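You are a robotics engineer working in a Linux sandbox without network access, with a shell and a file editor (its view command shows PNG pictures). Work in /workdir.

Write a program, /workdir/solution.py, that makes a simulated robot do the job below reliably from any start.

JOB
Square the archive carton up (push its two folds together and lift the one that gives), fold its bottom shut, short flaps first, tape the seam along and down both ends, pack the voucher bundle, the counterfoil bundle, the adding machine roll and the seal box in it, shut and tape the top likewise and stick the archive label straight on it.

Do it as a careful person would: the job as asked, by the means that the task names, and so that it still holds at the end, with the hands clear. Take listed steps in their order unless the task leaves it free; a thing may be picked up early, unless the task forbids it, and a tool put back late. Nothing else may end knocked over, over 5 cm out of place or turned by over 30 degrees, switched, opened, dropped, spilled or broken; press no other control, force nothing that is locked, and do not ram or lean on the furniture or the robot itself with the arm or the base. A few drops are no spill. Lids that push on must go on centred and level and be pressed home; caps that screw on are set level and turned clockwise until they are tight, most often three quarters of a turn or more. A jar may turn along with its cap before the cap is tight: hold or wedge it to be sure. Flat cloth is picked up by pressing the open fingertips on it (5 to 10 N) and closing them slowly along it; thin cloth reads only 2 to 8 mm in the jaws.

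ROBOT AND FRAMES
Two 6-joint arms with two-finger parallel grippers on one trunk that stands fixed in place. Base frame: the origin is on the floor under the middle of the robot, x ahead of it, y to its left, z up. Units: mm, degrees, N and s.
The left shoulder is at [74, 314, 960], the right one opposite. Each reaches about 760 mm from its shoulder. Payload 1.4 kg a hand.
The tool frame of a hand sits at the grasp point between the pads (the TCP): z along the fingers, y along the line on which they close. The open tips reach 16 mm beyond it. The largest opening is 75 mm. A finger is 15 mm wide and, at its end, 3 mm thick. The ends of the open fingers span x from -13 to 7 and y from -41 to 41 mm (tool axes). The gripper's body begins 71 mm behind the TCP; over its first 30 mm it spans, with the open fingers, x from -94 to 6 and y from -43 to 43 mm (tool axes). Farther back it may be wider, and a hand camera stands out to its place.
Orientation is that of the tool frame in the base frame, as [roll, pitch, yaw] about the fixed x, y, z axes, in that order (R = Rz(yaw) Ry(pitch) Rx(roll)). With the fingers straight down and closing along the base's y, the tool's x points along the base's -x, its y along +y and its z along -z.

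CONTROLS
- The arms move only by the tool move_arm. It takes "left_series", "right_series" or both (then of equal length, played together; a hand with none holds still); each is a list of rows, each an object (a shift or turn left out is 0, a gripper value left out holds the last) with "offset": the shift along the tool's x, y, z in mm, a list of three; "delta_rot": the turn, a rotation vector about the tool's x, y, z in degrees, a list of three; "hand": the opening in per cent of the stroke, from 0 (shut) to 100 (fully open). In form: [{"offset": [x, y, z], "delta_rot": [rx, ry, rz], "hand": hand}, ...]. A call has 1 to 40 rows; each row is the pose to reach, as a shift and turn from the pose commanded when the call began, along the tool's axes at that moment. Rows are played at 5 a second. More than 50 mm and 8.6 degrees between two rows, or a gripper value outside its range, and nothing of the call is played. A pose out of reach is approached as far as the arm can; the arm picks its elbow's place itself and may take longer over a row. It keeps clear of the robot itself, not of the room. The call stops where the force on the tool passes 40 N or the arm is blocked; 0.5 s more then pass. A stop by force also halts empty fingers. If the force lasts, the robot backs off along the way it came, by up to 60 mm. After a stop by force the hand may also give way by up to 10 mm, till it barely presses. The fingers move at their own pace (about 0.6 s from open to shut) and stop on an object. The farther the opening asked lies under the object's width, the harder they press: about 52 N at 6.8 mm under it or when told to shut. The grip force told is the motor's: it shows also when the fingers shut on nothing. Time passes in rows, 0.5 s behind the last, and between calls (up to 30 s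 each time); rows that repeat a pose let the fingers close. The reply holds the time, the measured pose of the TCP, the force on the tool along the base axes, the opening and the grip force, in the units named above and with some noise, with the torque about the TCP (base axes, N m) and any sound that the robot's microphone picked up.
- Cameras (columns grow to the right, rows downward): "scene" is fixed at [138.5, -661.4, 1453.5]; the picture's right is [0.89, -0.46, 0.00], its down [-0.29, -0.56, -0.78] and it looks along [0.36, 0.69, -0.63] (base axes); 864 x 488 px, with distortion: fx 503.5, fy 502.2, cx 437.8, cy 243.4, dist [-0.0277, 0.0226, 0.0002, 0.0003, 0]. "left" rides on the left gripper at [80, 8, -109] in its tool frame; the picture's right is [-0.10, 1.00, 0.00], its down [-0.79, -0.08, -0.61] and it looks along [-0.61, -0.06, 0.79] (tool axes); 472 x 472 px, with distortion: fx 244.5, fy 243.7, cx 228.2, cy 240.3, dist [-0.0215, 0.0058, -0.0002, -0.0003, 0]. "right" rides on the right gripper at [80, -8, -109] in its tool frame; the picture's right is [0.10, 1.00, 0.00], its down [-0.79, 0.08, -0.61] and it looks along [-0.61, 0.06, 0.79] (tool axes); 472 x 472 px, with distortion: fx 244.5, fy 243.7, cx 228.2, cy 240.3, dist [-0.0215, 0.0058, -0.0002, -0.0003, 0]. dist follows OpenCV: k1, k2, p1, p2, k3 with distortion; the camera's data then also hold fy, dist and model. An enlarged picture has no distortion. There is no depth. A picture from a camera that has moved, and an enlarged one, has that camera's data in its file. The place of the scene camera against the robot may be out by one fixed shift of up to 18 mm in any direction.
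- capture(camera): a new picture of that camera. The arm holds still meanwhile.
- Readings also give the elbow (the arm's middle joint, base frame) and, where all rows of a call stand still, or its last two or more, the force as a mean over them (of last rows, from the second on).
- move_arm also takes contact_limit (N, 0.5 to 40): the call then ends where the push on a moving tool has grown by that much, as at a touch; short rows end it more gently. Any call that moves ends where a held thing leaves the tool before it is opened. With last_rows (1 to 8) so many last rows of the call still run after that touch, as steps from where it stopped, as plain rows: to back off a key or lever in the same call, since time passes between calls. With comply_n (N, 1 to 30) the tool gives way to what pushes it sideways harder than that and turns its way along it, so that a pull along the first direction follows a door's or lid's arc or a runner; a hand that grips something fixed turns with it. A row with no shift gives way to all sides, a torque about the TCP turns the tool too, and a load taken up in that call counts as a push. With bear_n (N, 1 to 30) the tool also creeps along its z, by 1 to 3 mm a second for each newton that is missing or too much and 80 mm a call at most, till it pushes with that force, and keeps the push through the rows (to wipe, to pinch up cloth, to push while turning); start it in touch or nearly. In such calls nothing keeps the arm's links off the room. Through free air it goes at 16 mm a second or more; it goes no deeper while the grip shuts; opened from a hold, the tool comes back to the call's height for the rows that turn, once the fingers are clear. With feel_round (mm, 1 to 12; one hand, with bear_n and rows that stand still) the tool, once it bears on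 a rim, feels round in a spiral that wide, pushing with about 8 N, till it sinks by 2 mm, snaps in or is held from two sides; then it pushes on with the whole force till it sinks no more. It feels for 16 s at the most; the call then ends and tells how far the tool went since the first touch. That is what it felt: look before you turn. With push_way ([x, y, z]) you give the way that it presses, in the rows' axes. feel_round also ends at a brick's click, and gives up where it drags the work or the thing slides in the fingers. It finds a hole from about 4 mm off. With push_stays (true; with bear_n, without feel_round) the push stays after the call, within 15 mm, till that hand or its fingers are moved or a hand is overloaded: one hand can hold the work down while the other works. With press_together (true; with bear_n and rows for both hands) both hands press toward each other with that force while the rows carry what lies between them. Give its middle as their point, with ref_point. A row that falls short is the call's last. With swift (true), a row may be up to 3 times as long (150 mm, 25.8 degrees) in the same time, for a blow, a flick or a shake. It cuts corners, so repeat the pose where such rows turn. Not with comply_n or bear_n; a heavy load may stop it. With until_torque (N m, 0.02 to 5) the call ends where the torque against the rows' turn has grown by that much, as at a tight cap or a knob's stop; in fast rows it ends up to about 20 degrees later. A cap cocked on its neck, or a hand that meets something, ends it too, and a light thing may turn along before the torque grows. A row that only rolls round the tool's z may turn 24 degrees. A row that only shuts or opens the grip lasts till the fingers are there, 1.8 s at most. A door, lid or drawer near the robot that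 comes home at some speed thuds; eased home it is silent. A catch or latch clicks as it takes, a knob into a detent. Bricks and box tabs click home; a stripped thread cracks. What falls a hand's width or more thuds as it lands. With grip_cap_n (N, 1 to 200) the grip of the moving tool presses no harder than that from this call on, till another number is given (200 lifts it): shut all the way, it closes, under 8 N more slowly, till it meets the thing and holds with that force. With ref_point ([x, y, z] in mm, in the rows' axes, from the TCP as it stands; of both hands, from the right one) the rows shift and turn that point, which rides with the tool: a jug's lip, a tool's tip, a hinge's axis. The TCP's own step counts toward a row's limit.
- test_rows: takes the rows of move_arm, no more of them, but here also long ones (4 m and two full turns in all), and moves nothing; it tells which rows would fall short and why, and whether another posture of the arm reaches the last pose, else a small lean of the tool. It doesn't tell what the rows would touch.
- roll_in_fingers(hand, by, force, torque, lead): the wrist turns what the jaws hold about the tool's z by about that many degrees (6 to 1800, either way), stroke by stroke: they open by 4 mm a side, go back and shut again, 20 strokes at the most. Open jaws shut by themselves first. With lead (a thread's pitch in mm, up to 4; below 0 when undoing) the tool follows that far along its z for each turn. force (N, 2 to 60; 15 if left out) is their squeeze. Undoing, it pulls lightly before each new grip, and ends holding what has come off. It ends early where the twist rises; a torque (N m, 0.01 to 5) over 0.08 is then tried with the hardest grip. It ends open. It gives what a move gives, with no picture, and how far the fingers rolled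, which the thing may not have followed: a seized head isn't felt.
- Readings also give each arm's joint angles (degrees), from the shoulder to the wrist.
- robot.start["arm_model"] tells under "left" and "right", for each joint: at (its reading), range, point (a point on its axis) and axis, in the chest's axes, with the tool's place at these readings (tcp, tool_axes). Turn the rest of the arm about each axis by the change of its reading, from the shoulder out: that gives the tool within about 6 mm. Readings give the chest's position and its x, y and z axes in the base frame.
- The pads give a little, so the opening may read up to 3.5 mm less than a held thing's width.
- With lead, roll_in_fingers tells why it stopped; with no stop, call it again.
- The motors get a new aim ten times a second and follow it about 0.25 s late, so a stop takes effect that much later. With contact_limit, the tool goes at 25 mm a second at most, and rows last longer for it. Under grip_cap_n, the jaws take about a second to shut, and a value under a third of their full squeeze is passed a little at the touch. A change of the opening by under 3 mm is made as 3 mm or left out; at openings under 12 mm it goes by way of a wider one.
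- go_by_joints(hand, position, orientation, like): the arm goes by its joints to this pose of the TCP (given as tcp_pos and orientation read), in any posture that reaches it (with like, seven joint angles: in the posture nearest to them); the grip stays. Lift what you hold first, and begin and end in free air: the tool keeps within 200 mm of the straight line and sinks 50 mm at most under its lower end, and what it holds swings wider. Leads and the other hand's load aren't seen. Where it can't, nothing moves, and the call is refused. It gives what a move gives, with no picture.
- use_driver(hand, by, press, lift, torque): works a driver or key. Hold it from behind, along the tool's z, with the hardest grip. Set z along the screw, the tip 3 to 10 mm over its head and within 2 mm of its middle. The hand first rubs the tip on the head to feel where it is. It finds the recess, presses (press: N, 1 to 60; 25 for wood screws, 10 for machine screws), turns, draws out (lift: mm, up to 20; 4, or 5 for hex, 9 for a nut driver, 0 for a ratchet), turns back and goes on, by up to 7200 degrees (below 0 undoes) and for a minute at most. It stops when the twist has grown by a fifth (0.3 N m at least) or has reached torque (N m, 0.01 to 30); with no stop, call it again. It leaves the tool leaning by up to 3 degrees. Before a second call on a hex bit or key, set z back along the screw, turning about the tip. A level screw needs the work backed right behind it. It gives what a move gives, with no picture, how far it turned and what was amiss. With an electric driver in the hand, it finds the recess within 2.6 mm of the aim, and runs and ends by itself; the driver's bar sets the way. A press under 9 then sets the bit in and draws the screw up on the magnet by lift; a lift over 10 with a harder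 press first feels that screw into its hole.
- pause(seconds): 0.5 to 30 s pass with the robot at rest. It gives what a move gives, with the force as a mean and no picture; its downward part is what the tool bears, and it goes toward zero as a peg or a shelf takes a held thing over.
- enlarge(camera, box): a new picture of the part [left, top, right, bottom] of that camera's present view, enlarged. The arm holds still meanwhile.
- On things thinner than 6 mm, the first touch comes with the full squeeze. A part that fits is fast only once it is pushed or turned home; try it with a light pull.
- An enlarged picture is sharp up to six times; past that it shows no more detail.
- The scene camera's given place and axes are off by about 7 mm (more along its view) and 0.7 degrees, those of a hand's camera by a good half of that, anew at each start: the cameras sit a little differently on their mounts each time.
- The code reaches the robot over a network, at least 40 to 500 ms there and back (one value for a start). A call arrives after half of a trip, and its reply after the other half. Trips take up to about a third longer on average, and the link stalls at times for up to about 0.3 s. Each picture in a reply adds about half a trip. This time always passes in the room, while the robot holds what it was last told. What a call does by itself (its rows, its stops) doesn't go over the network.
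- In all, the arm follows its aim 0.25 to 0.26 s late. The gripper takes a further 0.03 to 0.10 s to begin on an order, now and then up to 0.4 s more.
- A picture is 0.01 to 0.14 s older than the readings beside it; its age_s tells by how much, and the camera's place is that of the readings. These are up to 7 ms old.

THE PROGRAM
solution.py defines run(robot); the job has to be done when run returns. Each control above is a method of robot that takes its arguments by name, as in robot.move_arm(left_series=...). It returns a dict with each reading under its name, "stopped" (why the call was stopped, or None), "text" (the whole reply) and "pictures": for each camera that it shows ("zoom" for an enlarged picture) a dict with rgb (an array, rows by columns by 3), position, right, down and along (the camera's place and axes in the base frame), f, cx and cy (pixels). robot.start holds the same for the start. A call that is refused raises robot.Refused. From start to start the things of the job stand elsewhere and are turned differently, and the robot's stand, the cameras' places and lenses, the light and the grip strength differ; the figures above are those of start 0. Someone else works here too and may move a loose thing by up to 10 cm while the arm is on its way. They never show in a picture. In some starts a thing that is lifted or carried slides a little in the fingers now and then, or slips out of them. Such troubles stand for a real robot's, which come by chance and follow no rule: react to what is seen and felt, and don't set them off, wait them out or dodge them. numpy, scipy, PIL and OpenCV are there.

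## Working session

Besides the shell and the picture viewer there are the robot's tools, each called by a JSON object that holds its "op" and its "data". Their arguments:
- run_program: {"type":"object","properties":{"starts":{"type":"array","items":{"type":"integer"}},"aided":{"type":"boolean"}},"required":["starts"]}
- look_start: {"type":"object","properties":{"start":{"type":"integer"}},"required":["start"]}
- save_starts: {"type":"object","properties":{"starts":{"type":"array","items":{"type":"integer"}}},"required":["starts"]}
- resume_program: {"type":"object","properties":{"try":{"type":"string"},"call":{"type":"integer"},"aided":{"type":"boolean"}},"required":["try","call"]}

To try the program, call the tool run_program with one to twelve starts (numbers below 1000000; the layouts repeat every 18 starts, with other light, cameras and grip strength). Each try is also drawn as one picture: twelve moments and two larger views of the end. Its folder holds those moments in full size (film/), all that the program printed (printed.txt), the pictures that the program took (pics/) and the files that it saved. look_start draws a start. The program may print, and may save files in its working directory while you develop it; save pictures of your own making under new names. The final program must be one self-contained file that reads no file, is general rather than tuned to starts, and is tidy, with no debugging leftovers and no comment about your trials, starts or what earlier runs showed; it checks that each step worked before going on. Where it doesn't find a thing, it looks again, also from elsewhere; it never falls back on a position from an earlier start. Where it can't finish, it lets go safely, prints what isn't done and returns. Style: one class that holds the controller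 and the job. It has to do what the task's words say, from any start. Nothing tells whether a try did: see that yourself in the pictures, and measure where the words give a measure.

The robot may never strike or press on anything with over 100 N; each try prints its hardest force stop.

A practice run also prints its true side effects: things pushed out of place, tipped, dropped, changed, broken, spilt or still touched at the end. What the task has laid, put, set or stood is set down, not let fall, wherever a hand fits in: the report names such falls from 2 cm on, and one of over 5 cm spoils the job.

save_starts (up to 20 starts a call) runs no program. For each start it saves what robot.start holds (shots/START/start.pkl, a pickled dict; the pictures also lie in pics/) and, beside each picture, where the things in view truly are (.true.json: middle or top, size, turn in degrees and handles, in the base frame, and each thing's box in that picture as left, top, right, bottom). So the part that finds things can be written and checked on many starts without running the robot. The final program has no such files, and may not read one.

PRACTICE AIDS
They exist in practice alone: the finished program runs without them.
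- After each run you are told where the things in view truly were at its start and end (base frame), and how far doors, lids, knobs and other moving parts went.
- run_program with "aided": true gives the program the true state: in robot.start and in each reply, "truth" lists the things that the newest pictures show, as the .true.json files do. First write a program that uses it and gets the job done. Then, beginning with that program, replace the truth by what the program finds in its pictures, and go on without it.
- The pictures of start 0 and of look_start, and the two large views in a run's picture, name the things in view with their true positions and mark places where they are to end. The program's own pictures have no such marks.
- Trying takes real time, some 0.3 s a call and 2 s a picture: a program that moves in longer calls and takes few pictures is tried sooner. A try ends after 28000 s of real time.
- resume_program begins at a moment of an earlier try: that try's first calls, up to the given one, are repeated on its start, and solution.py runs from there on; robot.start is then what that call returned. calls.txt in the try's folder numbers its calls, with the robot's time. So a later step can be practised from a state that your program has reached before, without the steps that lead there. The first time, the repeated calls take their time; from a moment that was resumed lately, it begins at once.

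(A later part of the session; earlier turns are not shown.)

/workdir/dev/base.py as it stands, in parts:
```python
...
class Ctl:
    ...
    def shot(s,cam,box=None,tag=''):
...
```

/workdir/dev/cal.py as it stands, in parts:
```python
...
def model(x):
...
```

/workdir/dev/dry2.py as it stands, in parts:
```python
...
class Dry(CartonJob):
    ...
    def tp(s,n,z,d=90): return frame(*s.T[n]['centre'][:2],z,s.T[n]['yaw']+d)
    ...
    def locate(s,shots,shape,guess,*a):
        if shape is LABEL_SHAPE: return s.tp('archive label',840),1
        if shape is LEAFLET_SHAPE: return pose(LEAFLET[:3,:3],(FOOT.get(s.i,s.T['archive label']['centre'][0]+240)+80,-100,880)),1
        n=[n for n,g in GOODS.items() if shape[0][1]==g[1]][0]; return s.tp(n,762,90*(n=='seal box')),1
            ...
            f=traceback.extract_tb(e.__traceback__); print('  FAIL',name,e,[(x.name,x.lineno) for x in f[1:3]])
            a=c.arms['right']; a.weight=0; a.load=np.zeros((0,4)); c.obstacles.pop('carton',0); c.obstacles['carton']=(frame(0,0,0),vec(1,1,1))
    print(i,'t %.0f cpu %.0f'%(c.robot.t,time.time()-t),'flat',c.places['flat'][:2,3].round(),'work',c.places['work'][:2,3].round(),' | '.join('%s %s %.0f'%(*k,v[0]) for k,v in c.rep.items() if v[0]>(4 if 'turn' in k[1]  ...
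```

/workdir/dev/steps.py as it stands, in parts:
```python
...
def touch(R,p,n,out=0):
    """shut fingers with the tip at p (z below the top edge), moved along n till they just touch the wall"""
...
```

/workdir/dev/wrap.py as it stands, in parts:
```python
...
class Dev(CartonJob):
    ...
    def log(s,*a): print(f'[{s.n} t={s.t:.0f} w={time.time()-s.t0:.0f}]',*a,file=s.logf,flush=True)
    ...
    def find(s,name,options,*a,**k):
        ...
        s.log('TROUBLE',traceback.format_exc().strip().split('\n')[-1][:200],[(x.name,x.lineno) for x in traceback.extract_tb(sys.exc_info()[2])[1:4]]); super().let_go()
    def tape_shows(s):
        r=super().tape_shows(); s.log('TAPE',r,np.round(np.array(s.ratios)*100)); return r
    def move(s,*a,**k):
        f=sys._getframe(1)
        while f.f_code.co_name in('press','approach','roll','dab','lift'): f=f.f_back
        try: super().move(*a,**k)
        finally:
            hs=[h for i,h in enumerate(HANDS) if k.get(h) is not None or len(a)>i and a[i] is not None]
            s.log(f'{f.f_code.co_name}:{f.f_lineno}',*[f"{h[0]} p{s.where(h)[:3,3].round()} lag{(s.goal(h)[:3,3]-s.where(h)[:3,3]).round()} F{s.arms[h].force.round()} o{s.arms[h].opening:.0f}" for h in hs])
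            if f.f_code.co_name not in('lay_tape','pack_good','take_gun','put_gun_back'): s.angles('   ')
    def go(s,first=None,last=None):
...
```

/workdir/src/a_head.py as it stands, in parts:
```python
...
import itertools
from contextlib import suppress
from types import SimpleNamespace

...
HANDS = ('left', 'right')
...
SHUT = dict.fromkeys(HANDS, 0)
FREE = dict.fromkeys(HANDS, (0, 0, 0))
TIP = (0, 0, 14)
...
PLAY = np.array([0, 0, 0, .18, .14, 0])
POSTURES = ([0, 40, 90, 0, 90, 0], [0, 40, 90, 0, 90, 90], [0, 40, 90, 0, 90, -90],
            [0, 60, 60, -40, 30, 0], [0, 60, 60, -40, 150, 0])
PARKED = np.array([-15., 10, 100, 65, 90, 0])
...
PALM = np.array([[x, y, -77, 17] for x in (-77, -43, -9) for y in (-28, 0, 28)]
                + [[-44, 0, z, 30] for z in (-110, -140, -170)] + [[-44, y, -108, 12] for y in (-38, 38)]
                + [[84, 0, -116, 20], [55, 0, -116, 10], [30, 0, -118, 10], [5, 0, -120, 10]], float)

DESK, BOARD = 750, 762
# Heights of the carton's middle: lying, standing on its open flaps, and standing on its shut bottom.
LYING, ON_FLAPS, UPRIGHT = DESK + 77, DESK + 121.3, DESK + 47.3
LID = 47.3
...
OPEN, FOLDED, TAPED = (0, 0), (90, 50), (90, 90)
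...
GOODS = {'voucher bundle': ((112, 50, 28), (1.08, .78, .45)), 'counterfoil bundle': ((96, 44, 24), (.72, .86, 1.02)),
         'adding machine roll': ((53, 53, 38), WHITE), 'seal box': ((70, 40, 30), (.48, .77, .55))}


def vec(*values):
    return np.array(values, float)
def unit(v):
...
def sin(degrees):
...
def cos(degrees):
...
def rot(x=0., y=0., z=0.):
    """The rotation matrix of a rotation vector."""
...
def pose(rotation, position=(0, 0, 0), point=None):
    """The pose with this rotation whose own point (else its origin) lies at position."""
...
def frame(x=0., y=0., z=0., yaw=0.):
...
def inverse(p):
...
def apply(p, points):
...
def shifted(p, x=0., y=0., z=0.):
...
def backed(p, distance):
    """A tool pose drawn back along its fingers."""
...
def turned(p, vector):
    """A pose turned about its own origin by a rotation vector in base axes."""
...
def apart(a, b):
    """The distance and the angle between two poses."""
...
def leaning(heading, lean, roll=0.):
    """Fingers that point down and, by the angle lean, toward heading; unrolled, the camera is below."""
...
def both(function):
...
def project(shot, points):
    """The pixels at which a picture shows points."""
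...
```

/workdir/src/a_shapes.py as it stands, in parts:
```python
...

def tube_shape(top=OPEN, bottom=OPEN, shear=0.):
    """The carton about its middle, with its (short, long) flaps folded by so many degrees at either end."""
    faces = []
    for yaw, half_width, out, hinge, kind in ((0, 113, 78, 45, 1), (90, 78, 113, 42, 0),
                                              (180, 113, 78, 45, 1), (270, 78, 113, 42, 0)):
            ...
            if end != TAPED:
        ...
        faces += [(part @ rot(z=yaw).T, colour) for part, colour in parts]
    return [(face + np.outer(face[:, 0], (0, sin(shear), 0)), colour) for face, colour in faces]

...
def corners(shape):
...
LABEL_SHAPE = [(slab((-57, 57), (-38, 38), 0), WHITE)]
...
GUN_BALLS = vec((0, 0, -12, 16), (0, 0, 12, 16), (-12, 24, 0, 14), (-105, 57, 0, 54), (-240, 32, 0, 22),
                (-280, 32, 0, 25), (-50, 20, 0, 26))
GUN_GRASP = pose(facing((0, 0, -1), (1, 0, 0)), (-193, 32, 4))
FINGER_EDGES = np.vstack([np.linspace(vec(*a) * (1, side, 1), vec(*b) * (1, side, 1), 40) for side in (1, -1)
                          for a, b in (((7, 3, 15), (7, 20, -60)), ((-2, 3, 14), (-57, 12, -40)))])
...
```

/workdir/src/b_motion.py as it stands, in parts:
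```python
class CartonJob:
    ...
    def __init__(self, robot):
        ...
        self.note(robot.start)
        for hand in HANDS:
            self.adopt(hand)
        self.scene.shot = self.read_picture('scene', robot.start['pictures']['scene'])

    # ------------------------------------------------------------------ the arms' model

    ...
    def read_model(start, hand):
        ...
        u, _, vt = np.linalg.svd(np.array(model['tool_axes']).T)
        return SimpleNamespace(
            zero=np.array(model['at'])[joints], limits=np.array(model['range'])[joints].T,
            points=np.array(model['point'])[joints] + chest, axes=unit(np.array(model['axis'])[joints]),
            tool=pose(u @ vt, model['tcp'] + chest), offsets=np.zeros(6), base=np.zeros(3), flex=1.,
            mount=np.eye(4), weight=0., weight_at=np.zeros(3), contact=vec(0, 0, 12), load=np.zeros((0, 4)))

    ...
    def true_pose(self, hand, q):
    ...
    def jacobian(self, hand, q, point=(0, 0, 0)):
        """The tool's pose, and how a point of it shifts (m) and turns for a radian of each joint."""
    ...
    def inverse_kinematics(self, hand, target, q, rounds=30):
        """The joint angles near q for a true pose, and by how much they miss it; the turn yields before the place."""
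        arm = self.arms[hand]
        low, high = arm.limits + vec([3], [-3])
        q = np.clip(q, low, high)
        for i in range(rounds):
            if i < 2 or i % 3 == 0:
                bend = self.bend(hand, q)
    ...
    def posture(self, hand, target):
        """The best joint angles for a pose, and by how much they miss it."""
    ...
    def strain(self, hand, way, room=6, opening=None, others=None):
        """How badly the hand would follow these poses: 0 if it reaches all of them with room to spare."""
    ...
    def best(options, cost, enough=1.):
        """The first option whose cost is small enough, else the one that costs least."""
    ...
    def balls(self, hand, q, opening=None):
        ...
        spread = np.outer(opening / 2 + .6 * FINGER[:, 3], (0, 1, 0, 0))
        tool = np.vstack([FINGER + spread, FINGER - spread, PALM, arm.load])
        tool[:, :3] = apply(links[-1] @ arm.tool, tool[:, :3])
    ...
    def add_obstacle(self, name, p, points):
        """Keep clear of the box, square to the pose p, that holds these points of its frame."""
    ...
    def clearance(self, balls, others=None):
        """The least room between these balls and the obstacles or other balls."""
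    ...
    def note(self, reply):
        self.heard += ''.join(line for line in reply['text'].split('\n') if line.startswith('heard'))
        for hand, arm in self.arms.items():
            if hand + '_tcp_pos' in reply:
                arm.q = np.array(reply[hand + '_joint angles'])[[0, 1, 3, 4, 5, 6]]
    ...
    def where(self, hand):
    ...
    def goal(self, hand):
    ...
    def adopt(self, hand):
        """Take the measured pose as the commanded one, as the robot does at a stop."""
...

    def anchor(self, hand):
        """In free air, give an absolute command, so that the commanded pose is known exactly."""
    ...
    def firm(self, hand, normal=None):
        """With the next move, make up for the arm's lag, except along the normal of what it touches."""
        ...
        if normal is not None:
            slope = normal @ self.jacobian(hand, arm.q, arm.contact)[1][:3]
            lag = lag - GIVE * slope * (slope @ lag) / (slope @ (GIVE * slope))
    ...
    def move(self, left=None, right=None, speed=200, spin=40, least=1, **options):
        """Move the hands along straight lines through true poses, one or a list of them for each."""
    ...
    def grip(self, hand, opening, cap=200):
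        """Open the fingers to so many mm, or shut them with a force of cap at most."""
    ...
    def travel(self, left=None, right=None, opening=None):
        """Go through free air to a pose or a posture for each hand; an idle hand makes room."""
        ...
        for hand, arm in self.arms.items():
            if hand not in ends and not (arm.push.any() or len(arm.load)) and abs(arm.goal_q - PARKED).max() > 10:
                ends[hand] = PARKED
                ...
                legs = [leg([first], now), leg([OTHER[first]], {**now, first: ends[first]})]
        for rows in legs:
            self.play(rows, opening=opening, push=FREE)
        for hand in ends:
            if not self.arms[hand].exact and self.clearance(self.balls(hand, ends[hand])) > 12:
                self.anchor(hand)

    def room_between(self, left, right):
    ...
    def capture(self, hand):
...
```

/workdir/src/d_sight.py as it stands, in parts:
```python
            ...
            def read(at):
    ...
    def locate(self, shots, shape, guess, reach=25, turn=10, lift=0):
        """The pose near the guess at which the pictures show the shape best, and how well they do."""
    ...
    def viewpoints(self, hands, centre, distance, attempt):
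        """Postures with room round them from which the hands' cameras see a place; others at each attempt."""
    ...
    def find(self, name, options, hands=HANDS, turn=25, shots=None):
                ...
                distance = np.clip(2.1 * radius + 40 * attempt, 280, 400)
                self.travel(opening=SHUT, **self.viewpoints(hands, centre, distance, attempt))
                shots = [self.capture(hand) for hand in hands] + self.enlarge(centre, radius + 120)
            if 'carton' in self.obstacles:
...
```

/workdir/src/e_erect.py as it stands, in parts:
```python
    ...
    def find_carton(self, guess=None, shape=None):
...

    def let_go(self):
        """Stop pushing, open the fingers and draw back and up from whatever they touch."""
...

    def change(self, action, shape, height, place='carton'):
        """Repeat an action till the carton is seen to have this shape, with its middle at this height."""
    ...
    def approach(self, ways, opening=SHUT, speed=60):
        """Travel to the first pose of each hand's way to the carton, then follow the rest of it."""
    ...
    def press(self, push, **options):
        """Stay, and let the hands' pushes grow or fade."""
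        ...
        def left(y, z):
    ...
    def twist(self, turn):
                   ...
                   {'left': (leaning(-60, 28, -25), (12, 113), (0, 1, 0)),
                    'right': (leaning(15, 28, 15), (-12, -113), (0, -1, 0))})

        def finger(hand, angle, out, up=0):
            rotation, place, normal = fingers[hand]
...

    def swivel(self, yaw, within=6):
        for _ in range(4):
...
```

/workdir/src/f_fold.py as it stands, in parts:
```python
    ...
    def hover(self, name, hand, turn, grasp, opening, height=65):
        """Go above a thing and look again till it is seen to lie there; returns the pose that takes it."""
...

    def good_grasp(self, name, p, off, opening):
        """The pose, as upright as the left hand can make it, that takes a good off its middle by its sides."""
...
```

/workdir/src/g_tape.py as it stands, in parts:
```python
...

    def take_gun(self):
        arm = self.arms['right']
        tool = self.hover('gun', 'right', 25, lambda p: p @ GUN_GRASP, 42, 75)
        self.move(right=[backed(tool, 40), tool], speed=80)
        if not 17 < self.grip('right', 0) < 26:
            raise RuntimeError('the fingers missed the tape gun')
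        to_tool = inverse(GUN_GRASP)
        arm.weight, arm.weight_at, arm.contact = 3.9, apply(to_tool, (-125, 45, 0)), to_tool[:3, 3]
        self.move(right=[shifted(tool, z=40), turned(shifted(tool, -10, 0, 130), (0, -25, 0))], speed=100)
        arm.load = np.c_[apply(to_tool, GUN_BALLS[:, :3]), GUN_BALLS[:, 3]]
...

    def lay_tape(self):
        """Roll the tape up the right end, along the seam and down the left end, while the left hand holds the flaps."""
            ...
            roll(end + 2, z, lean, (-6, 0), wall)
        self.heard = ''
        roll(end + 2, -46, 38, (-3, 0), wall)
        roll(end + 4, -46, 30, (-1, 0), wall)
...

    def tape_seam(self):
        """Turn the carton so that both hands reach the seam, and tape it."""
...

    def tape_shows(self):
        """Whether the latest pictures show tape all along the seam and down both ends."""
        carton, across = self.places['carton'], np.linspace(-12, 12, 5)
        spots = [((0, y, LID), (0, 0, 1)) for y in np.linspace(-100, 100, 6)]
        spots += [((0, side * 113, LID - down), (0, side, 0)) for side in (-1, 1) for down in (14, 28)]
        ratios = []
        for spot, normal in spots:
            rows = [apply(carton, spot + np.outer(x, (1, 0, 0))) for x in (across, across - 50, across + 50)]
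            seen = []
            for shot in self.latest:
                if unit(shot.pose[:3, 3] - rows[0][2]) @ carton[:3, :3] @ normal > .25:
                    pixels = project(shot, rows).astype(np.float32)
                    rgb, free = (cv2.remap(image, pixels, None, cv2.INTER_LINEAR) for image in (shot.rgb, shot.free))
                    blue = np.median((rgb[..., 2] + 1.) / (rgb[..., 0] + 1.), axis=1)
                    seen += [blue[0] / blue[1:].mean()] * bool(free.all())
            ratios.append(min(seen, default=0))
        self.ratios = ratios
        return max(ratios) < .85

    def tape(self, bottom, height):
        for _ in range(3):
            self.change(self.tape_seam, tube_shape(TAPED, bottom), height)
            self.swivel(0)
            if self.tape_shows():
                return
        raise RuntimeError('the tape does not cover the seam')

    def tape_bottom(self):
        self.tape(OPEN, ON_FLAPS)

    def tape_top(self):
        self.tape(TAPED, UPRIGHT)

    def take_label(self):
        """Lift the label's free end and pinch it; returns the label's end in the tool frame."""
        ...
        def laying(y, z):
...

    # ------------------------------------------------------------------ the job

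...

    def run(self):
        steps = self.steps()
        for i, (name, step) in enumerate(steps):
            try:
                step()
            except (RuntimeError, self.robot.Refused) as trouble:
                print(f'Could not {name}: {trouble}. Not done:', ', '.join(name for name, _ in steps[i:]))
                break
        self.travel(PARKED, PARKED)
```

View /workdir/sheet.png

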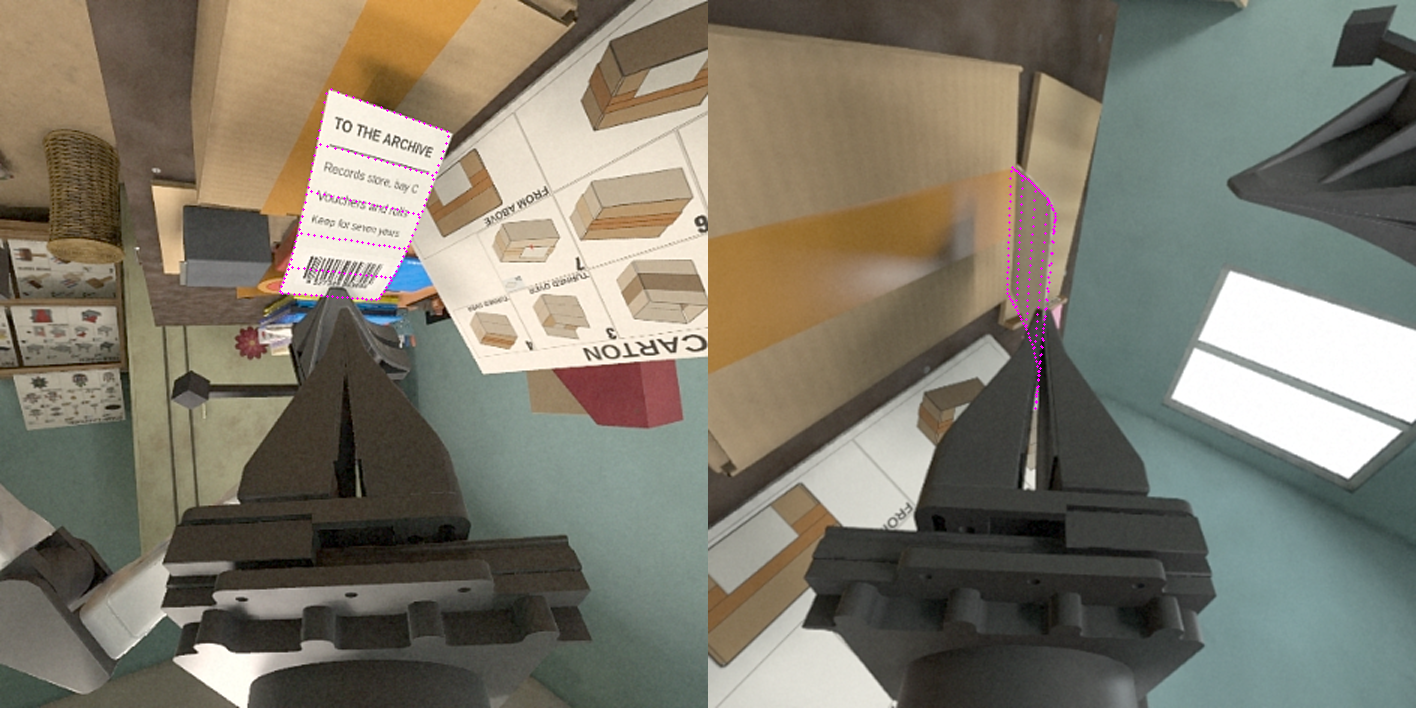

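```bash
cd /workdir; cp -r src src_084; python3 - <<'E'
import re
def sub(f,a,b):
    s=open('src/'+f).read(); assert s.count(a)==1,(f,a,s.count(a)); open('src/'+f,'w').write(s.replace(a,b))
def between(f,a,b,new):
    s=open('src/'+f).read(); i=s.index(a); j=s.index(b,i) if b else len(s); open('src/'+f,'w').write(s[:i]+new+s[j:])
B='b_motion.py'
sub(B,"        self.heard = ''\n","")
sub(B,"        self.heard += ''.join(line for line in reply['text'].split('\\n') if line.startswith('heard'))\n","")
sub(B,"""        return SimpleNamespace(
            zero=np.array(model['at'])[joints], limits=np.array(model['range'])[joints].T,
""","""        limits = np.array(model['range'], float)[joints].T
        limits[0, 2] = LEAST_ELBOW
        return SimpleNamespace(
            zero=np.array(model['at'])[joints], limits=limits,
""")
sub(B,"mount=np.eye(4), weight=0., weight_at=np.zeros(3), contact=vec(0, 0, 12), load=np.zeros((0, 4)))",
      "mount=np.eye(4), load=NO_LOAD)")
sub(B,"FINGER - spread, PALM, arm.load])","FINGER - spread, PALM, arm.load.balls])")
sub(B,"""            for hand in HANDS:
                self.adopt(hand)
            raise""","""            for hand in HANDS:
                self.adopt(hand)
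                if f'({hand} hand): the held thing left' in reply['stopped']:
                    self.release(hand)
            raise""")
sub(B,"""    def anchor(self, hand):""",'''    def release(self, hand):
        """Note that what the hand held now lies beneath it."""
        arm, (x, y, _) = self.arms[hand], self.where(hand)[:3, 3]
        if arm.load.name in GOODS:
            board, half = self.obstacles['goods board']
            height = BOARD if (abs(apply(inverse(board), (x, y, 0))) < half)[:2].all() else DESK
            self.places[arm.load.name] = pose(self.places[arm.load.name][:3, :3], (x, y, height))
        arm.load = NO_LOAD

    def anchor(self, hand):''')
sub(B,"""        arm = self.arms[hand]
        torque = push @ self.jacobian(hand, q, arm.contact)[1][:3]
        if arm.weight:
            torque += arm.weight * self.jacobian(hand, q, arm.weight_at)[1][2]
""","""        load = self.arms[hand].load
        torque = push @ self.jacobian(hand, q, load.contact)[1][:3]
        if load.weight:
            torque += load.weight * self.jacobian(hand, q, load.middle)[1][2]
""")
sub(B,"self.jacobian(hand, arm.q, arm.contact)","self.jacobian(hand, arm.q, arm.load.contact)")
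sub(B,"not (arm.push.any() or len(arm.load))","not (arm.push.any() or arm.load.name)")
sub(B,"""        for rows in legs:
            self.play""","""        for hand in ends:
            self.arms[hand].next_trim = np.zeros(6)
        for rows in legs:
            self.play""")
A='a_head.py'
sub(A,"from contextlib import suppress\n","from collections import namedtuple\nfrom contextlib import suppress\n")
sub(A,"POSTURES = (","# The arm is unsteady with its elbow straighter than this.\nLEAST_ELBOW = 32\nPOSTURES = (")
sub(A,"""
DESK, BOARD""","""# What a hand holds, in the tool frame: balls that fill it, its weight and where that acts, and its working point.
# It was taken at the pose rest.
Load = namedtuple('Load', 'name balls weight middle contact rest')
NO_LOAD = Load(None, np.zeros((0, 4)), 0, (0, 0, 0), (0, 0, 12), None)

DESK, BOARD""")
sub(A,"""((70, 40, 30), (.48, .77, .55))}
""","""((70, 40, 30), (.48, .77, .55))}
# Their places in the carton (x, y, height over its floor), and how the hand leans to set them there.
BERTHS = dict(zip(GOODS, ((33, 5, 0, 10), (-25, 5, 0, -6), (31, 12, 28, 8), (-25, 8, 24, -5))))
""")
S='a_shapes.py'
sub(S,"bottom=OPEN, shear=0.):","bottom=OPEN):")
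sub(S,"    return [(face + np.outer(face[:, 0], (0, sin(shear), 0)), colour) for face, colour in faces]","    return faces")
D='d_sight.py'
sub(D,"""                self.travel(opening=SHUT, **self.viewpoints(hands, centre, distance, attempt))
""","""                postures = self.viewpoints(hands, centre, distance, attempt)
                if not self.attempt(self.travel, *map(postures.get, HANDS), SHUT):
                    continue
""")
E_='e_erect.py'
between(E_,"    def let_go(self):","    def change(",'''    def persist(self, action, *arguments):
        """Try an action till it goes through, four times at most."""
        if not any(self.attempt(action, *arguments) for _ in range(3)):
            action(*arguments)

    def let_go(self):
        """Stop pushing, open the fingers unless they carry something, and draw back and up from what they touch."""
        busy = [hand for hand, arm in self.arms.items()
                if arm.push.any() or arm.load.name or self.clearance(self.balls(hand, arm.q)) < 15]
        for hand in busy:
            arm = self.arms[hand]
            with suppress(RuntimeError, self.robot.Refused):
                self.move(**{hand: self.where(hand)}, push=FREE, least=3)
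                if arm.opening > 1 and not arm.load.name:
                    self.grip(hand, arm.opening + 12)
                away = backed(self.where(hand), 30)
                self.move(**{hand: [away, shifted(away, -10, 0, 60)]}, speed=80)

''')
between(E_,"        def finger(hand, angle, out, up=0):","    def swivel(",'''        drift = np.clip((self.places['work'] - carton)[:2, 3], -15, 15)

        def swung(part):
            return shifted(carton, *part * drift) @ frame(yaw=part * (turn + 2 * np.sign(turn)))

        def finger(hand, part, out, up=0):
            rotation, place, normal = fingers[hand]
            tool = pose(rotation, (*place, LID - 28), TIP)
            edges = apply(tool, FINGER_EDGES)
            inside = ((edges - (*place, 0)) @ normal)[edges[:, 2] < LID].min()
            return swung(part) @ shifted(tool, *vec(*normal) * (out - inside) + (0, 0, up))

        def squeeze(part):
            return both(lambda hand: swung(part)[:3, :3] @ fingers[hand][2] * (-4 if turn < 0 else 0))

        self.approach(both(lambda hand: [finger(hand, 0, *at) for at in ((22, 60), (18, 0), (1, 0))]), speed=100)
        self.press(squeeze(0))
        self.move(**both(lambda hand: [finger(hand, part / 6, 0) for part in range(7)]), speed=60, push=squeeze(1))
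        self.places['carton'] = shifted(carton, *drift) @ frame(yaw=turn)
        self.press(FREE)
        self.move(**both(lambda hand: [finger(hand, 1, 20), finger(hand, 1, 30, 70)]))

''')
sub(E_,'''(0, -1, 0))})

        drift''','''(0, -1, 0))})
        drift''')
F='f_fold.py'
between(F,"    def good_grasp(",None,'''    def grasp(self, name, hand, tool, width, cap=200):
        """Go down to a thing of this width and grip it."""
        self.move(**{hand: backed(tool, 45)}, speed=80)
        for back in (32, 0, 0):
            self.firm(hand)
            self.move(**{hand: backed(tool, back)}, speed=60, least=2)
            if self.where(hand)[2, 3] > self.goal(hand)[2, 3] + 14:
                raise RuntimeError(f'the fingers landed on the {name}')
        if abs(self.grip(hand, 0, cap) - width + .5) > 5:
            raise RuntimeError(f'the fingers missed the {name}')
        del self.obstacles[name]

    def put_back(self, hand):
        """Set what the hand holds down where it was taken."""
        arm, load = self.arms[hand], self.arms[hand].load
        if not load.name:
            return
        self.travel(**{hand: turned(shifted(load.rest, -10, 0, 130), (0, -25, 0))})
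        self.move(**{hand: [shifted(load.rest, z=up) for up in (40, 20)]}, speed=100)
        for up in (12, -1):
            self.firm(hand)
            self.move(**{hand: shifted(load.rest, z=up)}, speed=30)
        arm.load = load._replace(weight=0)
        self.move(**{hand: load.rest}, least=3)
        self.grip(hand, arm.opening + 20)
        arm.load = NO_LOAD
        self.add_obstacle(load.name, self.places[load.name], corners(self.shapes[load.name]))
        self.move(**{hand: backed(load.rest, 75)})

    def draw_nearer(self, name):
        """Slide a good that lies at the end of the left hand's reach toward the robot."""
        finger = pose(leaning(0, 35), apply(self.places[name], (0, 0, GOODS[name][0][2])), TIP)
        self.approach({'left': [shifted(finger, z=up) for up in (40, 0)]})
        self.press({'left': (0, 0, -4)})
        self.move(shifted(finger, -26), speed=30, push={'left': (-2, 0, -4)}, hold=2)
        self.press(FREE)
        self.move(shifted(finger, -26, 0, 40), speed=80)
        self.places[name] = shifted(self.places[name], -18)

    def take_good(self, name):
        """Lift a good by its sides, with the left hand as upright as it can be; a long one is gripped off its middle."""
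        length, width, height = GOODS[name][0]
        off, opening, turn = 10 * (length > 90), min(75, width + 20), 90 * (length != width)

        def grasp(p):
            p = p if turn else frame(*p[:3, 3], 90)
            wrists = [self.posture('left', p @ frame(yaw=yaw) @ pose(np.diag([1., -1, -1]), (-off, 0, height - 3)))
                      for yaw in (0, 180)]
            tool = self.true_pose('left', min(wrists, key=lambda item: item[1].sum() + abs(item[0][5]) / 20)[0])
            lowest = apply(tool, [(0, side * opening / 2, 16) for side in (-1, 1)])[:, 2].min()
            return shifted(tool, z=max(0, p[2, 3] + 1 - lowest))

        tool = self.hover(name, 'left', turn, grasp, opening)
        if abs(tool[2, 1]) > sin(9):
            self.draw_nearer(name)
            tool = self.hover(name, 'left', turn, grasp, opening)
        self.grasp(name, 'left', tool, width, 18)
        balls = vec(*[(off + end * (length - width) / 2, 0, height / 2, width * .6) for end in (-1, 1)])
        self.arms['left'].load = NO_LOAD._replace(name=name, balls=balls, weight=1, rest=tool)
        self.move(backed(tool, 65), speed=100)

    def stow(self, name):
        """Set the good that the left hand holds down in the carton."""
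        (_, width, height), (x, y, floor, lean), carton = GOODS[name][0], BERTHS[name], self.places['carton']
        low = floor + height + 4 + width / 2 * sin(abs(lean)) + DESK - UPRIGHT

        def inside(up):
            return carton @ pose(rot(y=-lean) @ rot(z=90) @ np.diag([1., -1, -1]),
                                 (x - min(up, 80) * sin(lean) / cos(lean), y, low + up))

        self.find('carton', [(self.shapes['carton'], carton)], ['right'])
        if (apart(carton, self.places['carton']) > (10, 5)).any():
            carton = self.places['carton']
        self.places['carton'] = carton
        self.travel(inside(190 - floor))
        for way in ((160 - floor,), (110, 70, 40, 14), (0,)):
            self.firm('left')
            self.move([inside(up) for up in way], speed=100 if way[-1] else 35)
            if self.where('left')[2, 3] > self.goal('left')[2, 3] + 15:
                raise RuntimeError(f'the {name} does not go down')
        self.grip('left', self.arms['left'].opening + 9)
        self.release('left')
        self.move([inside(up) for up in (25, 70, 110, 160 - floor)], speed=150)

    def pack_good(self, name):
        if not (abs(apply(inverse(self.places['carton']), self.places[name][:3, 3]))[:2] < (70, 105)).all():
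            if not self.arms['left'].load.name:
                self.take_good(name)
            self.stow(name)

    def pack(self):
        for name in GOODS:
            self.persist(self.pack_good, name)
        self.find_carton()
''')
G='g_tape.py'
between(G,"    def take_gun(self):","    def lay_tape(",'''    def take_gun(self):
        arm, to_tool = self.arms['right'], inverse(GUN_GRASP)
        tool = self.hover('gun', 'right', 25, lambda p: p @ GUN_GRASP, 42, 75)
        self.grasp('gun', 'right', tool, 22)
        arm.load = Load('gun', np.c_[apply(to_tool, GUN_BALLS[:, :3]), GUN_BALLS[:, 3]], 3.9,
                        apply(to_tool, (-125, 45, 0)), to_tool[:3, 3], tool)
        self.move(right=[shifted(tool, z=40), turned(shifted(tool, -10, 0, 130), (0, -25, 0))], speed=100)

''')
sub(G,"        self.heard = ''\n","")
between(G,"    def tape_seam(self):","    def tape_bottom(",'''    def tape_shows(self):
        """Whether the latest pictures show something other than bare card all along the seam and down both ends."""
        carton, across = self.places['carton'], np.linspace(-12, 12, 5)

        def shows(shot, spot, normal):
            rows = [apply(carton, spot + np.outer(across + x, (1, 0, 0))) for x in (0, -50, 50)]
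            pixels = project(shot, rows).astype(np.float32)
            rgb, free = (cv2.remap(image, pixels, None, cv2.INTER_LINEAR) for image in (shot.rgb, shot.free))
            if not free.all() or unit(shot.pose[:3, 3] - rows[0][2]) @ carton[:3, :3] @ normal < .2:
                return None
            seam, *sides = np.log(np.median(rgb + 1., axis=1))
            return abs(seam - np.mean(sides, axis=0)).max() > .18

        spots = [((0, y, LID), (0, 0, 1)) for y in np.linspace(-100, 100, 6)]
        spots += [((0, side * 113, LID - down), (0, side, 0)) for side in (-1, 1) for down in (14, 28)]
        views = [[shows(shot, *spot) for shot in self.latest] for spot in spots]
        return all(any(seen) or False not in seen for seen in views)

    def tape(self, bottom):
        """Turn the carton so that both hands reach the seam, tape it, and turn the carton back."""
        for _ in range(3):
            self.swivel(59)
            self.persist(self.take_gun)
            self.attempt(self.lay_tape)
            self.persist(self.put_back, 'right')
            shapes = tube_shape(TAPED, bottom), tube_shape(FOLDED, bottom)
            if self.find('carton', [(shape, self.places['carton']) for shape in shapes]) == 0:
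                self.swivel(0)
                if self.tape_shows():
                    return
        raise RuntimeError('the tape does not cover the seam')

''')
sub(G,"self.tape(OPEN, ON_FLAPS)","self.tape(OPEN)")
sub(G,"self.tape(TAPED, UPRIGHT)","self.tape(TAPED)")
between(G,"    def take_label(self):","    # ------------------------------------------------------------------ the job",'''    def laying(self, y, z):
        """The pose that holds the label's near end at (y, z) over the seam, with the label hanging toward the left."""
        label = pose(rot(z=90) @ rot(y=40), (0, y, LID + z), (-57, 0, 0))
        return self.places['carton'] @ label @ inverse(self.places['label in hand'])

    def take_label(self):
        """Lift the label's free end, pinch it, bring it over the carton and see how it hangs in the fingers."""
        def pinch(p, swing):
            return p @ pose(leaning(0, 45, 90) @ rot(y=swing), (-55, 0, -2), (0, 0, 4))

        swing = self.best((0, 8, -8, 16, -16, 24, -24), lambda swing: self.strain(
            'right', [backed(pinch(self.places['label'], swing), back) for back in (35, 0)], -99))
        tool = self.hover('label', 'right', 10, lambda p: pinch(p, swing), 22, 50)
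        self.move(right=[backed(tool, 35), tool], speed=50)
        self.firm('right')
        self.move(right=[tool, shifted(tool, 4, 0, 15), shifted(tool, 10, 0, 29)], speed=30, least=2)
        self.grip('right', 0)
        del self.obstacles['label']
        self.move(right=[shifted(tool, 14, 0, 70), shifted(tool, 14, 0, 130)], speed=50)
        held = inverse(pinch(frame(), swing)) @ pose(rot(y=55), (-55, 0, -2), (-58, 0, 0))
        self.places['label in hand'] = held
        for attempt in range(3):
            view = self.viewpoints(['left'], apply(self.places['carton'], (0, 0, LID + 40)), 260, attempt)
            self.travel(view['left'], self.laying(-30, 110), {'left': 0})
            label, score = self.locate([self.capture('left')], LABEL_SHAPE, self.where('right') @ held, 20, 25)
            if score > .55:
                self.places['label in hand'] = inverse(self.where('right')) @ label
                return
        raise RuntimeError('the label is not in the fingers')

    def stick_label(self):
        """Lay the label along the seam from its far end on, and press it down."""
        lid = self.places['carton'] @ frame(z=LID)

        def dab(*places):
            for y in places:
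                above, on = (lid @ pose(leaning(-80, 28), (0, y, z), TIP) for z in (14, 0))
                self.move([shifted(self.goal('left'), z=14), above, on], speed=60, push=FREE)
                self.press({'left': (0, 0, -7)})

        self.persist(self.take_label)
        for way in (((-31, 100),), ((-31, 88),), ((-31, 74), (-39, 58), (-48, 38), (-54, 22), (-56, 15))):
            self.firm('right')
            self.move(right=[self.laying(*at) for at in way], speed=30)
        self.move(right=self.laying(-56, 17), push={'right': (0, 0, -.1)})
        self.travel(lid @ pose(leaning(-80, 28), (0, 46, 30), TIP))
        dab(46, 24, 2)
        self.grip('right', 11)
        self.move(right=self.laying(-86, 24), speed=20, push=FREE)
        self.move(right=self.laying(-125, 75), speed=80)
        dab(-22, -44)
        self.move(shifted(self.goal('left'), z=40), speed=60, push=FREE)
        aim = lid @ frame(z=2, yaw=90)
        self.find('label', [(LABEL_SHAPE, aim)], HANDS, 20)
        if (apart(aim, self.places['label']) > (25, 7)).any():
            raise RuntimeError('the label does not sit straight')

''')
between(G,"    def run(self):",None,'''    def run(self):
        steps = self.steps()
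        for i, (name, step) in enumerate(steps):
            try:
                step()
            except (RuntimeError, self.robot.Refused) as trouble:
                print(f'Could not {name}: {trouble}. Not done:', ', '.join(name for name, _ in steps[i:]))
                self.let_go()
                break
        for hand in HANDS:
            self.attempt(self.put_back, hand)
        any(self.attempt(self.travel, PARKED, PARKED) for _ in range(2))

''')
E
python3 - <<'E'
s=open('/workdir/dev/wrap.py').read()
s=s.replace("s.log('TAPE',r,np.round(np.array(s.ratios)*100))","s.log('TAPE',r)")
s=s.replace("not in('lay_tape','pack_good','take_gun','put_gun_back')","not in('lay_tape','grasp','stow','take_gun','put_back','stick_label','take_label')")
s=s.replace("    def tape_shows(s):","""    def take_label(s):
        super().take_label(); h=s.places['label in hand']; s.log('HELD',h[:3,3],h[:3,0]*100)
    def tape_shows(s):""")
open('/workdir/dev/wrap.py','w').write(s)
s=open('/workdir/dev/dry2.py').read()
s=s.replace("a.weight=0; a.load=np.zeros((0,4))","a.load=NO_LOAD").replace("if shape is LABEL_SHAPE: return s.tp('archive label',840),1","if shape is LABEL_SHAPE: return (guess if s.step=='stick_label' else s.tp('archive label',840)),1")
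open('/workdir/dev/dry2.py','w').write(s)
E
bash dev/full.sh; mkdir -p /tmp/dry; cd /tmp/dry; (python /workdir/dev/dry2.py 0 2 4 6 8 10 12 14 16 > a.txt 2>&1 & python /workdir/dev/dry2.py 1 3 5 7 9 11 13 15 17 > b.txt 2>&1; wait); cat a.txt b.txt | cut -c1-420
```

```text
0 t 700 cpu 14 flat [475.  16.] work [440. -30.] push_folds r hits tape 1 | upend turn r 9 | take_gun r hits tape 5 | lay_tape r hits carton 18 | put_back r hits desk 14 | put_back r hits tape 26 | take_good l hits goods 3 | stow l hits desk 9 | stow l hits carton 86 | stow turn l 14
2 t 678 cpu 15 flat [480. -13.] work [466. -30.] push_folds r hits feeder -1 | push_folds r hits tape 2 | upend turn r 7 | take_gun r hits tape 5 | lay_tape r hits carton 18 | put_back r hits desk 14 | put_back r hits tape 26 | take_good l hits goods 3 | stow l hits desk 9 | stow l hits carton 87 | stow turn l 18
4 t 696 cpu 16 flat [440. 133.] work [487. -11.] push_folds r hits feeder -1 | push_folds r hits tape 2 | push_folds turn l 7 | push_folds turn r 8 | upend turn r 10 | twist turn r 7 | grasp turn r 6 | grasp r hits feeder -2 | take_gun r hits desk -1 | take_gun r hits tape 11 | lay_tape r hits carton 18 | put_back r hits desk 13 | put_back r hits tape 25 | put_back turn r 7 | take_good l hits goods 3 | stow l hits de
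6 t 686 cpu 29 flat [455.  83.] work [440. -30.] push_folds r hits feeder -1 | push_folds r hits tape 2 | upend turn r 9 | take_gun r hits tape 5 | lay_tape r hits carton 18 | put_back r hits desk 14 | put_back r hits tape 26 | take_good l hits goods 3 | stow l hits desk 9 | stow l hits carton 86 | stow turn l 14
8 t 686 cpu 32 flat [ 480. -104.] work [440. -57.] upend turn l 5 | take_gun r hits tape 5 | lay_tape r hits carton 18 | put_back r hits desk 14 | put_back r hits tape 26 | take_good l hits goods 3 | stow l hits desk 9 | stow l hits carton 87 | stow turn l 18
10 t 681 cpu 29 flat [479.   3.] work [440. -30.] upend turn r 9 | take_gun r hits tape 5 | lay_tape r hits carton 18 | put_back r hits desk 14 | put_back r hits tape 26 | take_good l hits goods 3 | stow l hits desk 9 | stow l hits carton 86 | stow turn l 14
12 t 672 cpu 28 flat [480. -17.] work [440. -30.] push_folds l hits seal 0 | upend turn r 9 | take_gun r hits tape 5 | lay_tape r hits carton 18 | put_back r hits desk 14 | put_back r hits tape 26 | take_good l hits goods 3 | stow l hits desk 9 | stow l hits carton 86 | stow turn l 14
14 t 674 cpu 30 flat [479. -59.] work [440. -43.] push_folds r hits tape 2 | take_gun r hits tape 5 | lay_tape r hits carton 18 | put_back r hits desk 14 | put_back r hits tape 26 | take_good l hits goods 3 | stow l hits desk 8 | stow l hits carton 87 | stow turn l 16
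16 t 681 cpu 30 flat [480. -13.] work [440. -30.] upend turn r 9 | take_gun r hits tape 5 | lay_tape r hits carton 18 | put_back r hits desk 14 | put_back r hits tape 26 | take_good l hits goods 3 | stow l hits desk 9 | stow l hits carton 86 | stow turn l 14
1 t 673 cpu 13 flat [480. -68.] work [440. -46.] push_folds r hits feeder 5 | push_folds r hits tape 5 | take_gun r hits tape 5 | lay_tape r hits carton 18 | put_back r hits desk 14 | put_back r hits tape 26 | take_good l hits goods 3 | stow l hits desk 9 | stow l hits carton 87 | stow turn l 16
3 t 696 cpu 30 flat [459.  68.] work [440. -30.] push_folds r hits tape 0 | upend turn r 9 | take_gun r hits tape 5 | lay_tape r hits carton 18 | put_back r hits desk 14 | put_back r hits tape 26 | take_good l hits goods 3 | stow l hits desk 9 | stow l hits carton 86 | stow turn l 14
5 t 695 cpu 31 flat [480. -35.] work [440. -30.] push_folds r hits feeder -2 | push_folds r hits tape 1 | take_gun r hits tape 5 | lay_tape r hits carton 18 | put_back r hits desk 14 | put_back r hits tape 26 | take_good l hits goods 4 | stow l hits desk 9 | stow l hits carton 86 | stow turn l 14
7 t 702 cpu 31 flat [474.  19.] work [440. -30.] push_folds r hits feeder 1 | push_folds r hits tape 4 | upend turn r 9 | take_gun r hits tape 5 | lay_tape r hits carton 18 | put_back r hits desk 14 | put_back r hits tape 26 | take_good l hits goods 3 | stow l hits desk 9 | stow l hits carton 86 | stow turn l 14
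9 t 674 cpu 29 flat [470.  33.] work [440. -30.] push_folds r hits feeder -1 | push_folds r hits tape 2 | upend turn r 9 | take_gun r hits tape 5 | lay_tape r hits carton 18 | put_back r hits desk 14 | put_back r hits tape 26 | take_good l hits goods 3 | stow l hits desk 9 | stow l hits carton 86 | stow turn l 14
11 t 700 cpu 29 flat [478.   8.] work [440. -30.] push_folds r hits feeder -1 | push_folds r hits tape 2 | upend turn r 9 | take_gun r hits tape 5 | lay_tape r hits carton 18 | put_back r hits desk 14 | put_back r hits tape 26 | take_good l hits goods 3 | stow l hits desk 9 | stow l hits carton 86 | stow turn l 14
13 t 678 cpu 12 flat [480. -84.] work [440. -40.] take_gun r hits tape 5 | lay_tape r hits carton 18 | put_back r hits desk 14 | put_back r hits tape 26 | take_good l hits goods 3 | stow l hits desk 8 | stow l hits carton 87 | stow turn l 15
15 t 717 cpu 33 flat [453.  91.] work [467. -30.] push_folds r hits feeder -1 | push_folds r hits tape 2 | upend turn r 7 | take_gun r hits tape 5 | lay_tape r hits carton 18 | put_back r hits desk 14 | put_back r hits tape 26 | take_good l hits goods 3 | stow l hits desk 9 | stow l hits carton 87 | stow turn l 18
17 t 686 cpu 30 flat [447. 110.] work [440. -30.] push_folds turn l 5 | push_folds turn r 5 | upend turn r 9 | take_gun r hits tape 5 | lay_tape r hits carton 18 | put_back r hits desk 14 | put_back r hits tape 26 | take_good l hits goods 3 | stow l hits desk 9 | stow l hits carton 86 | stow turn l 14
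```

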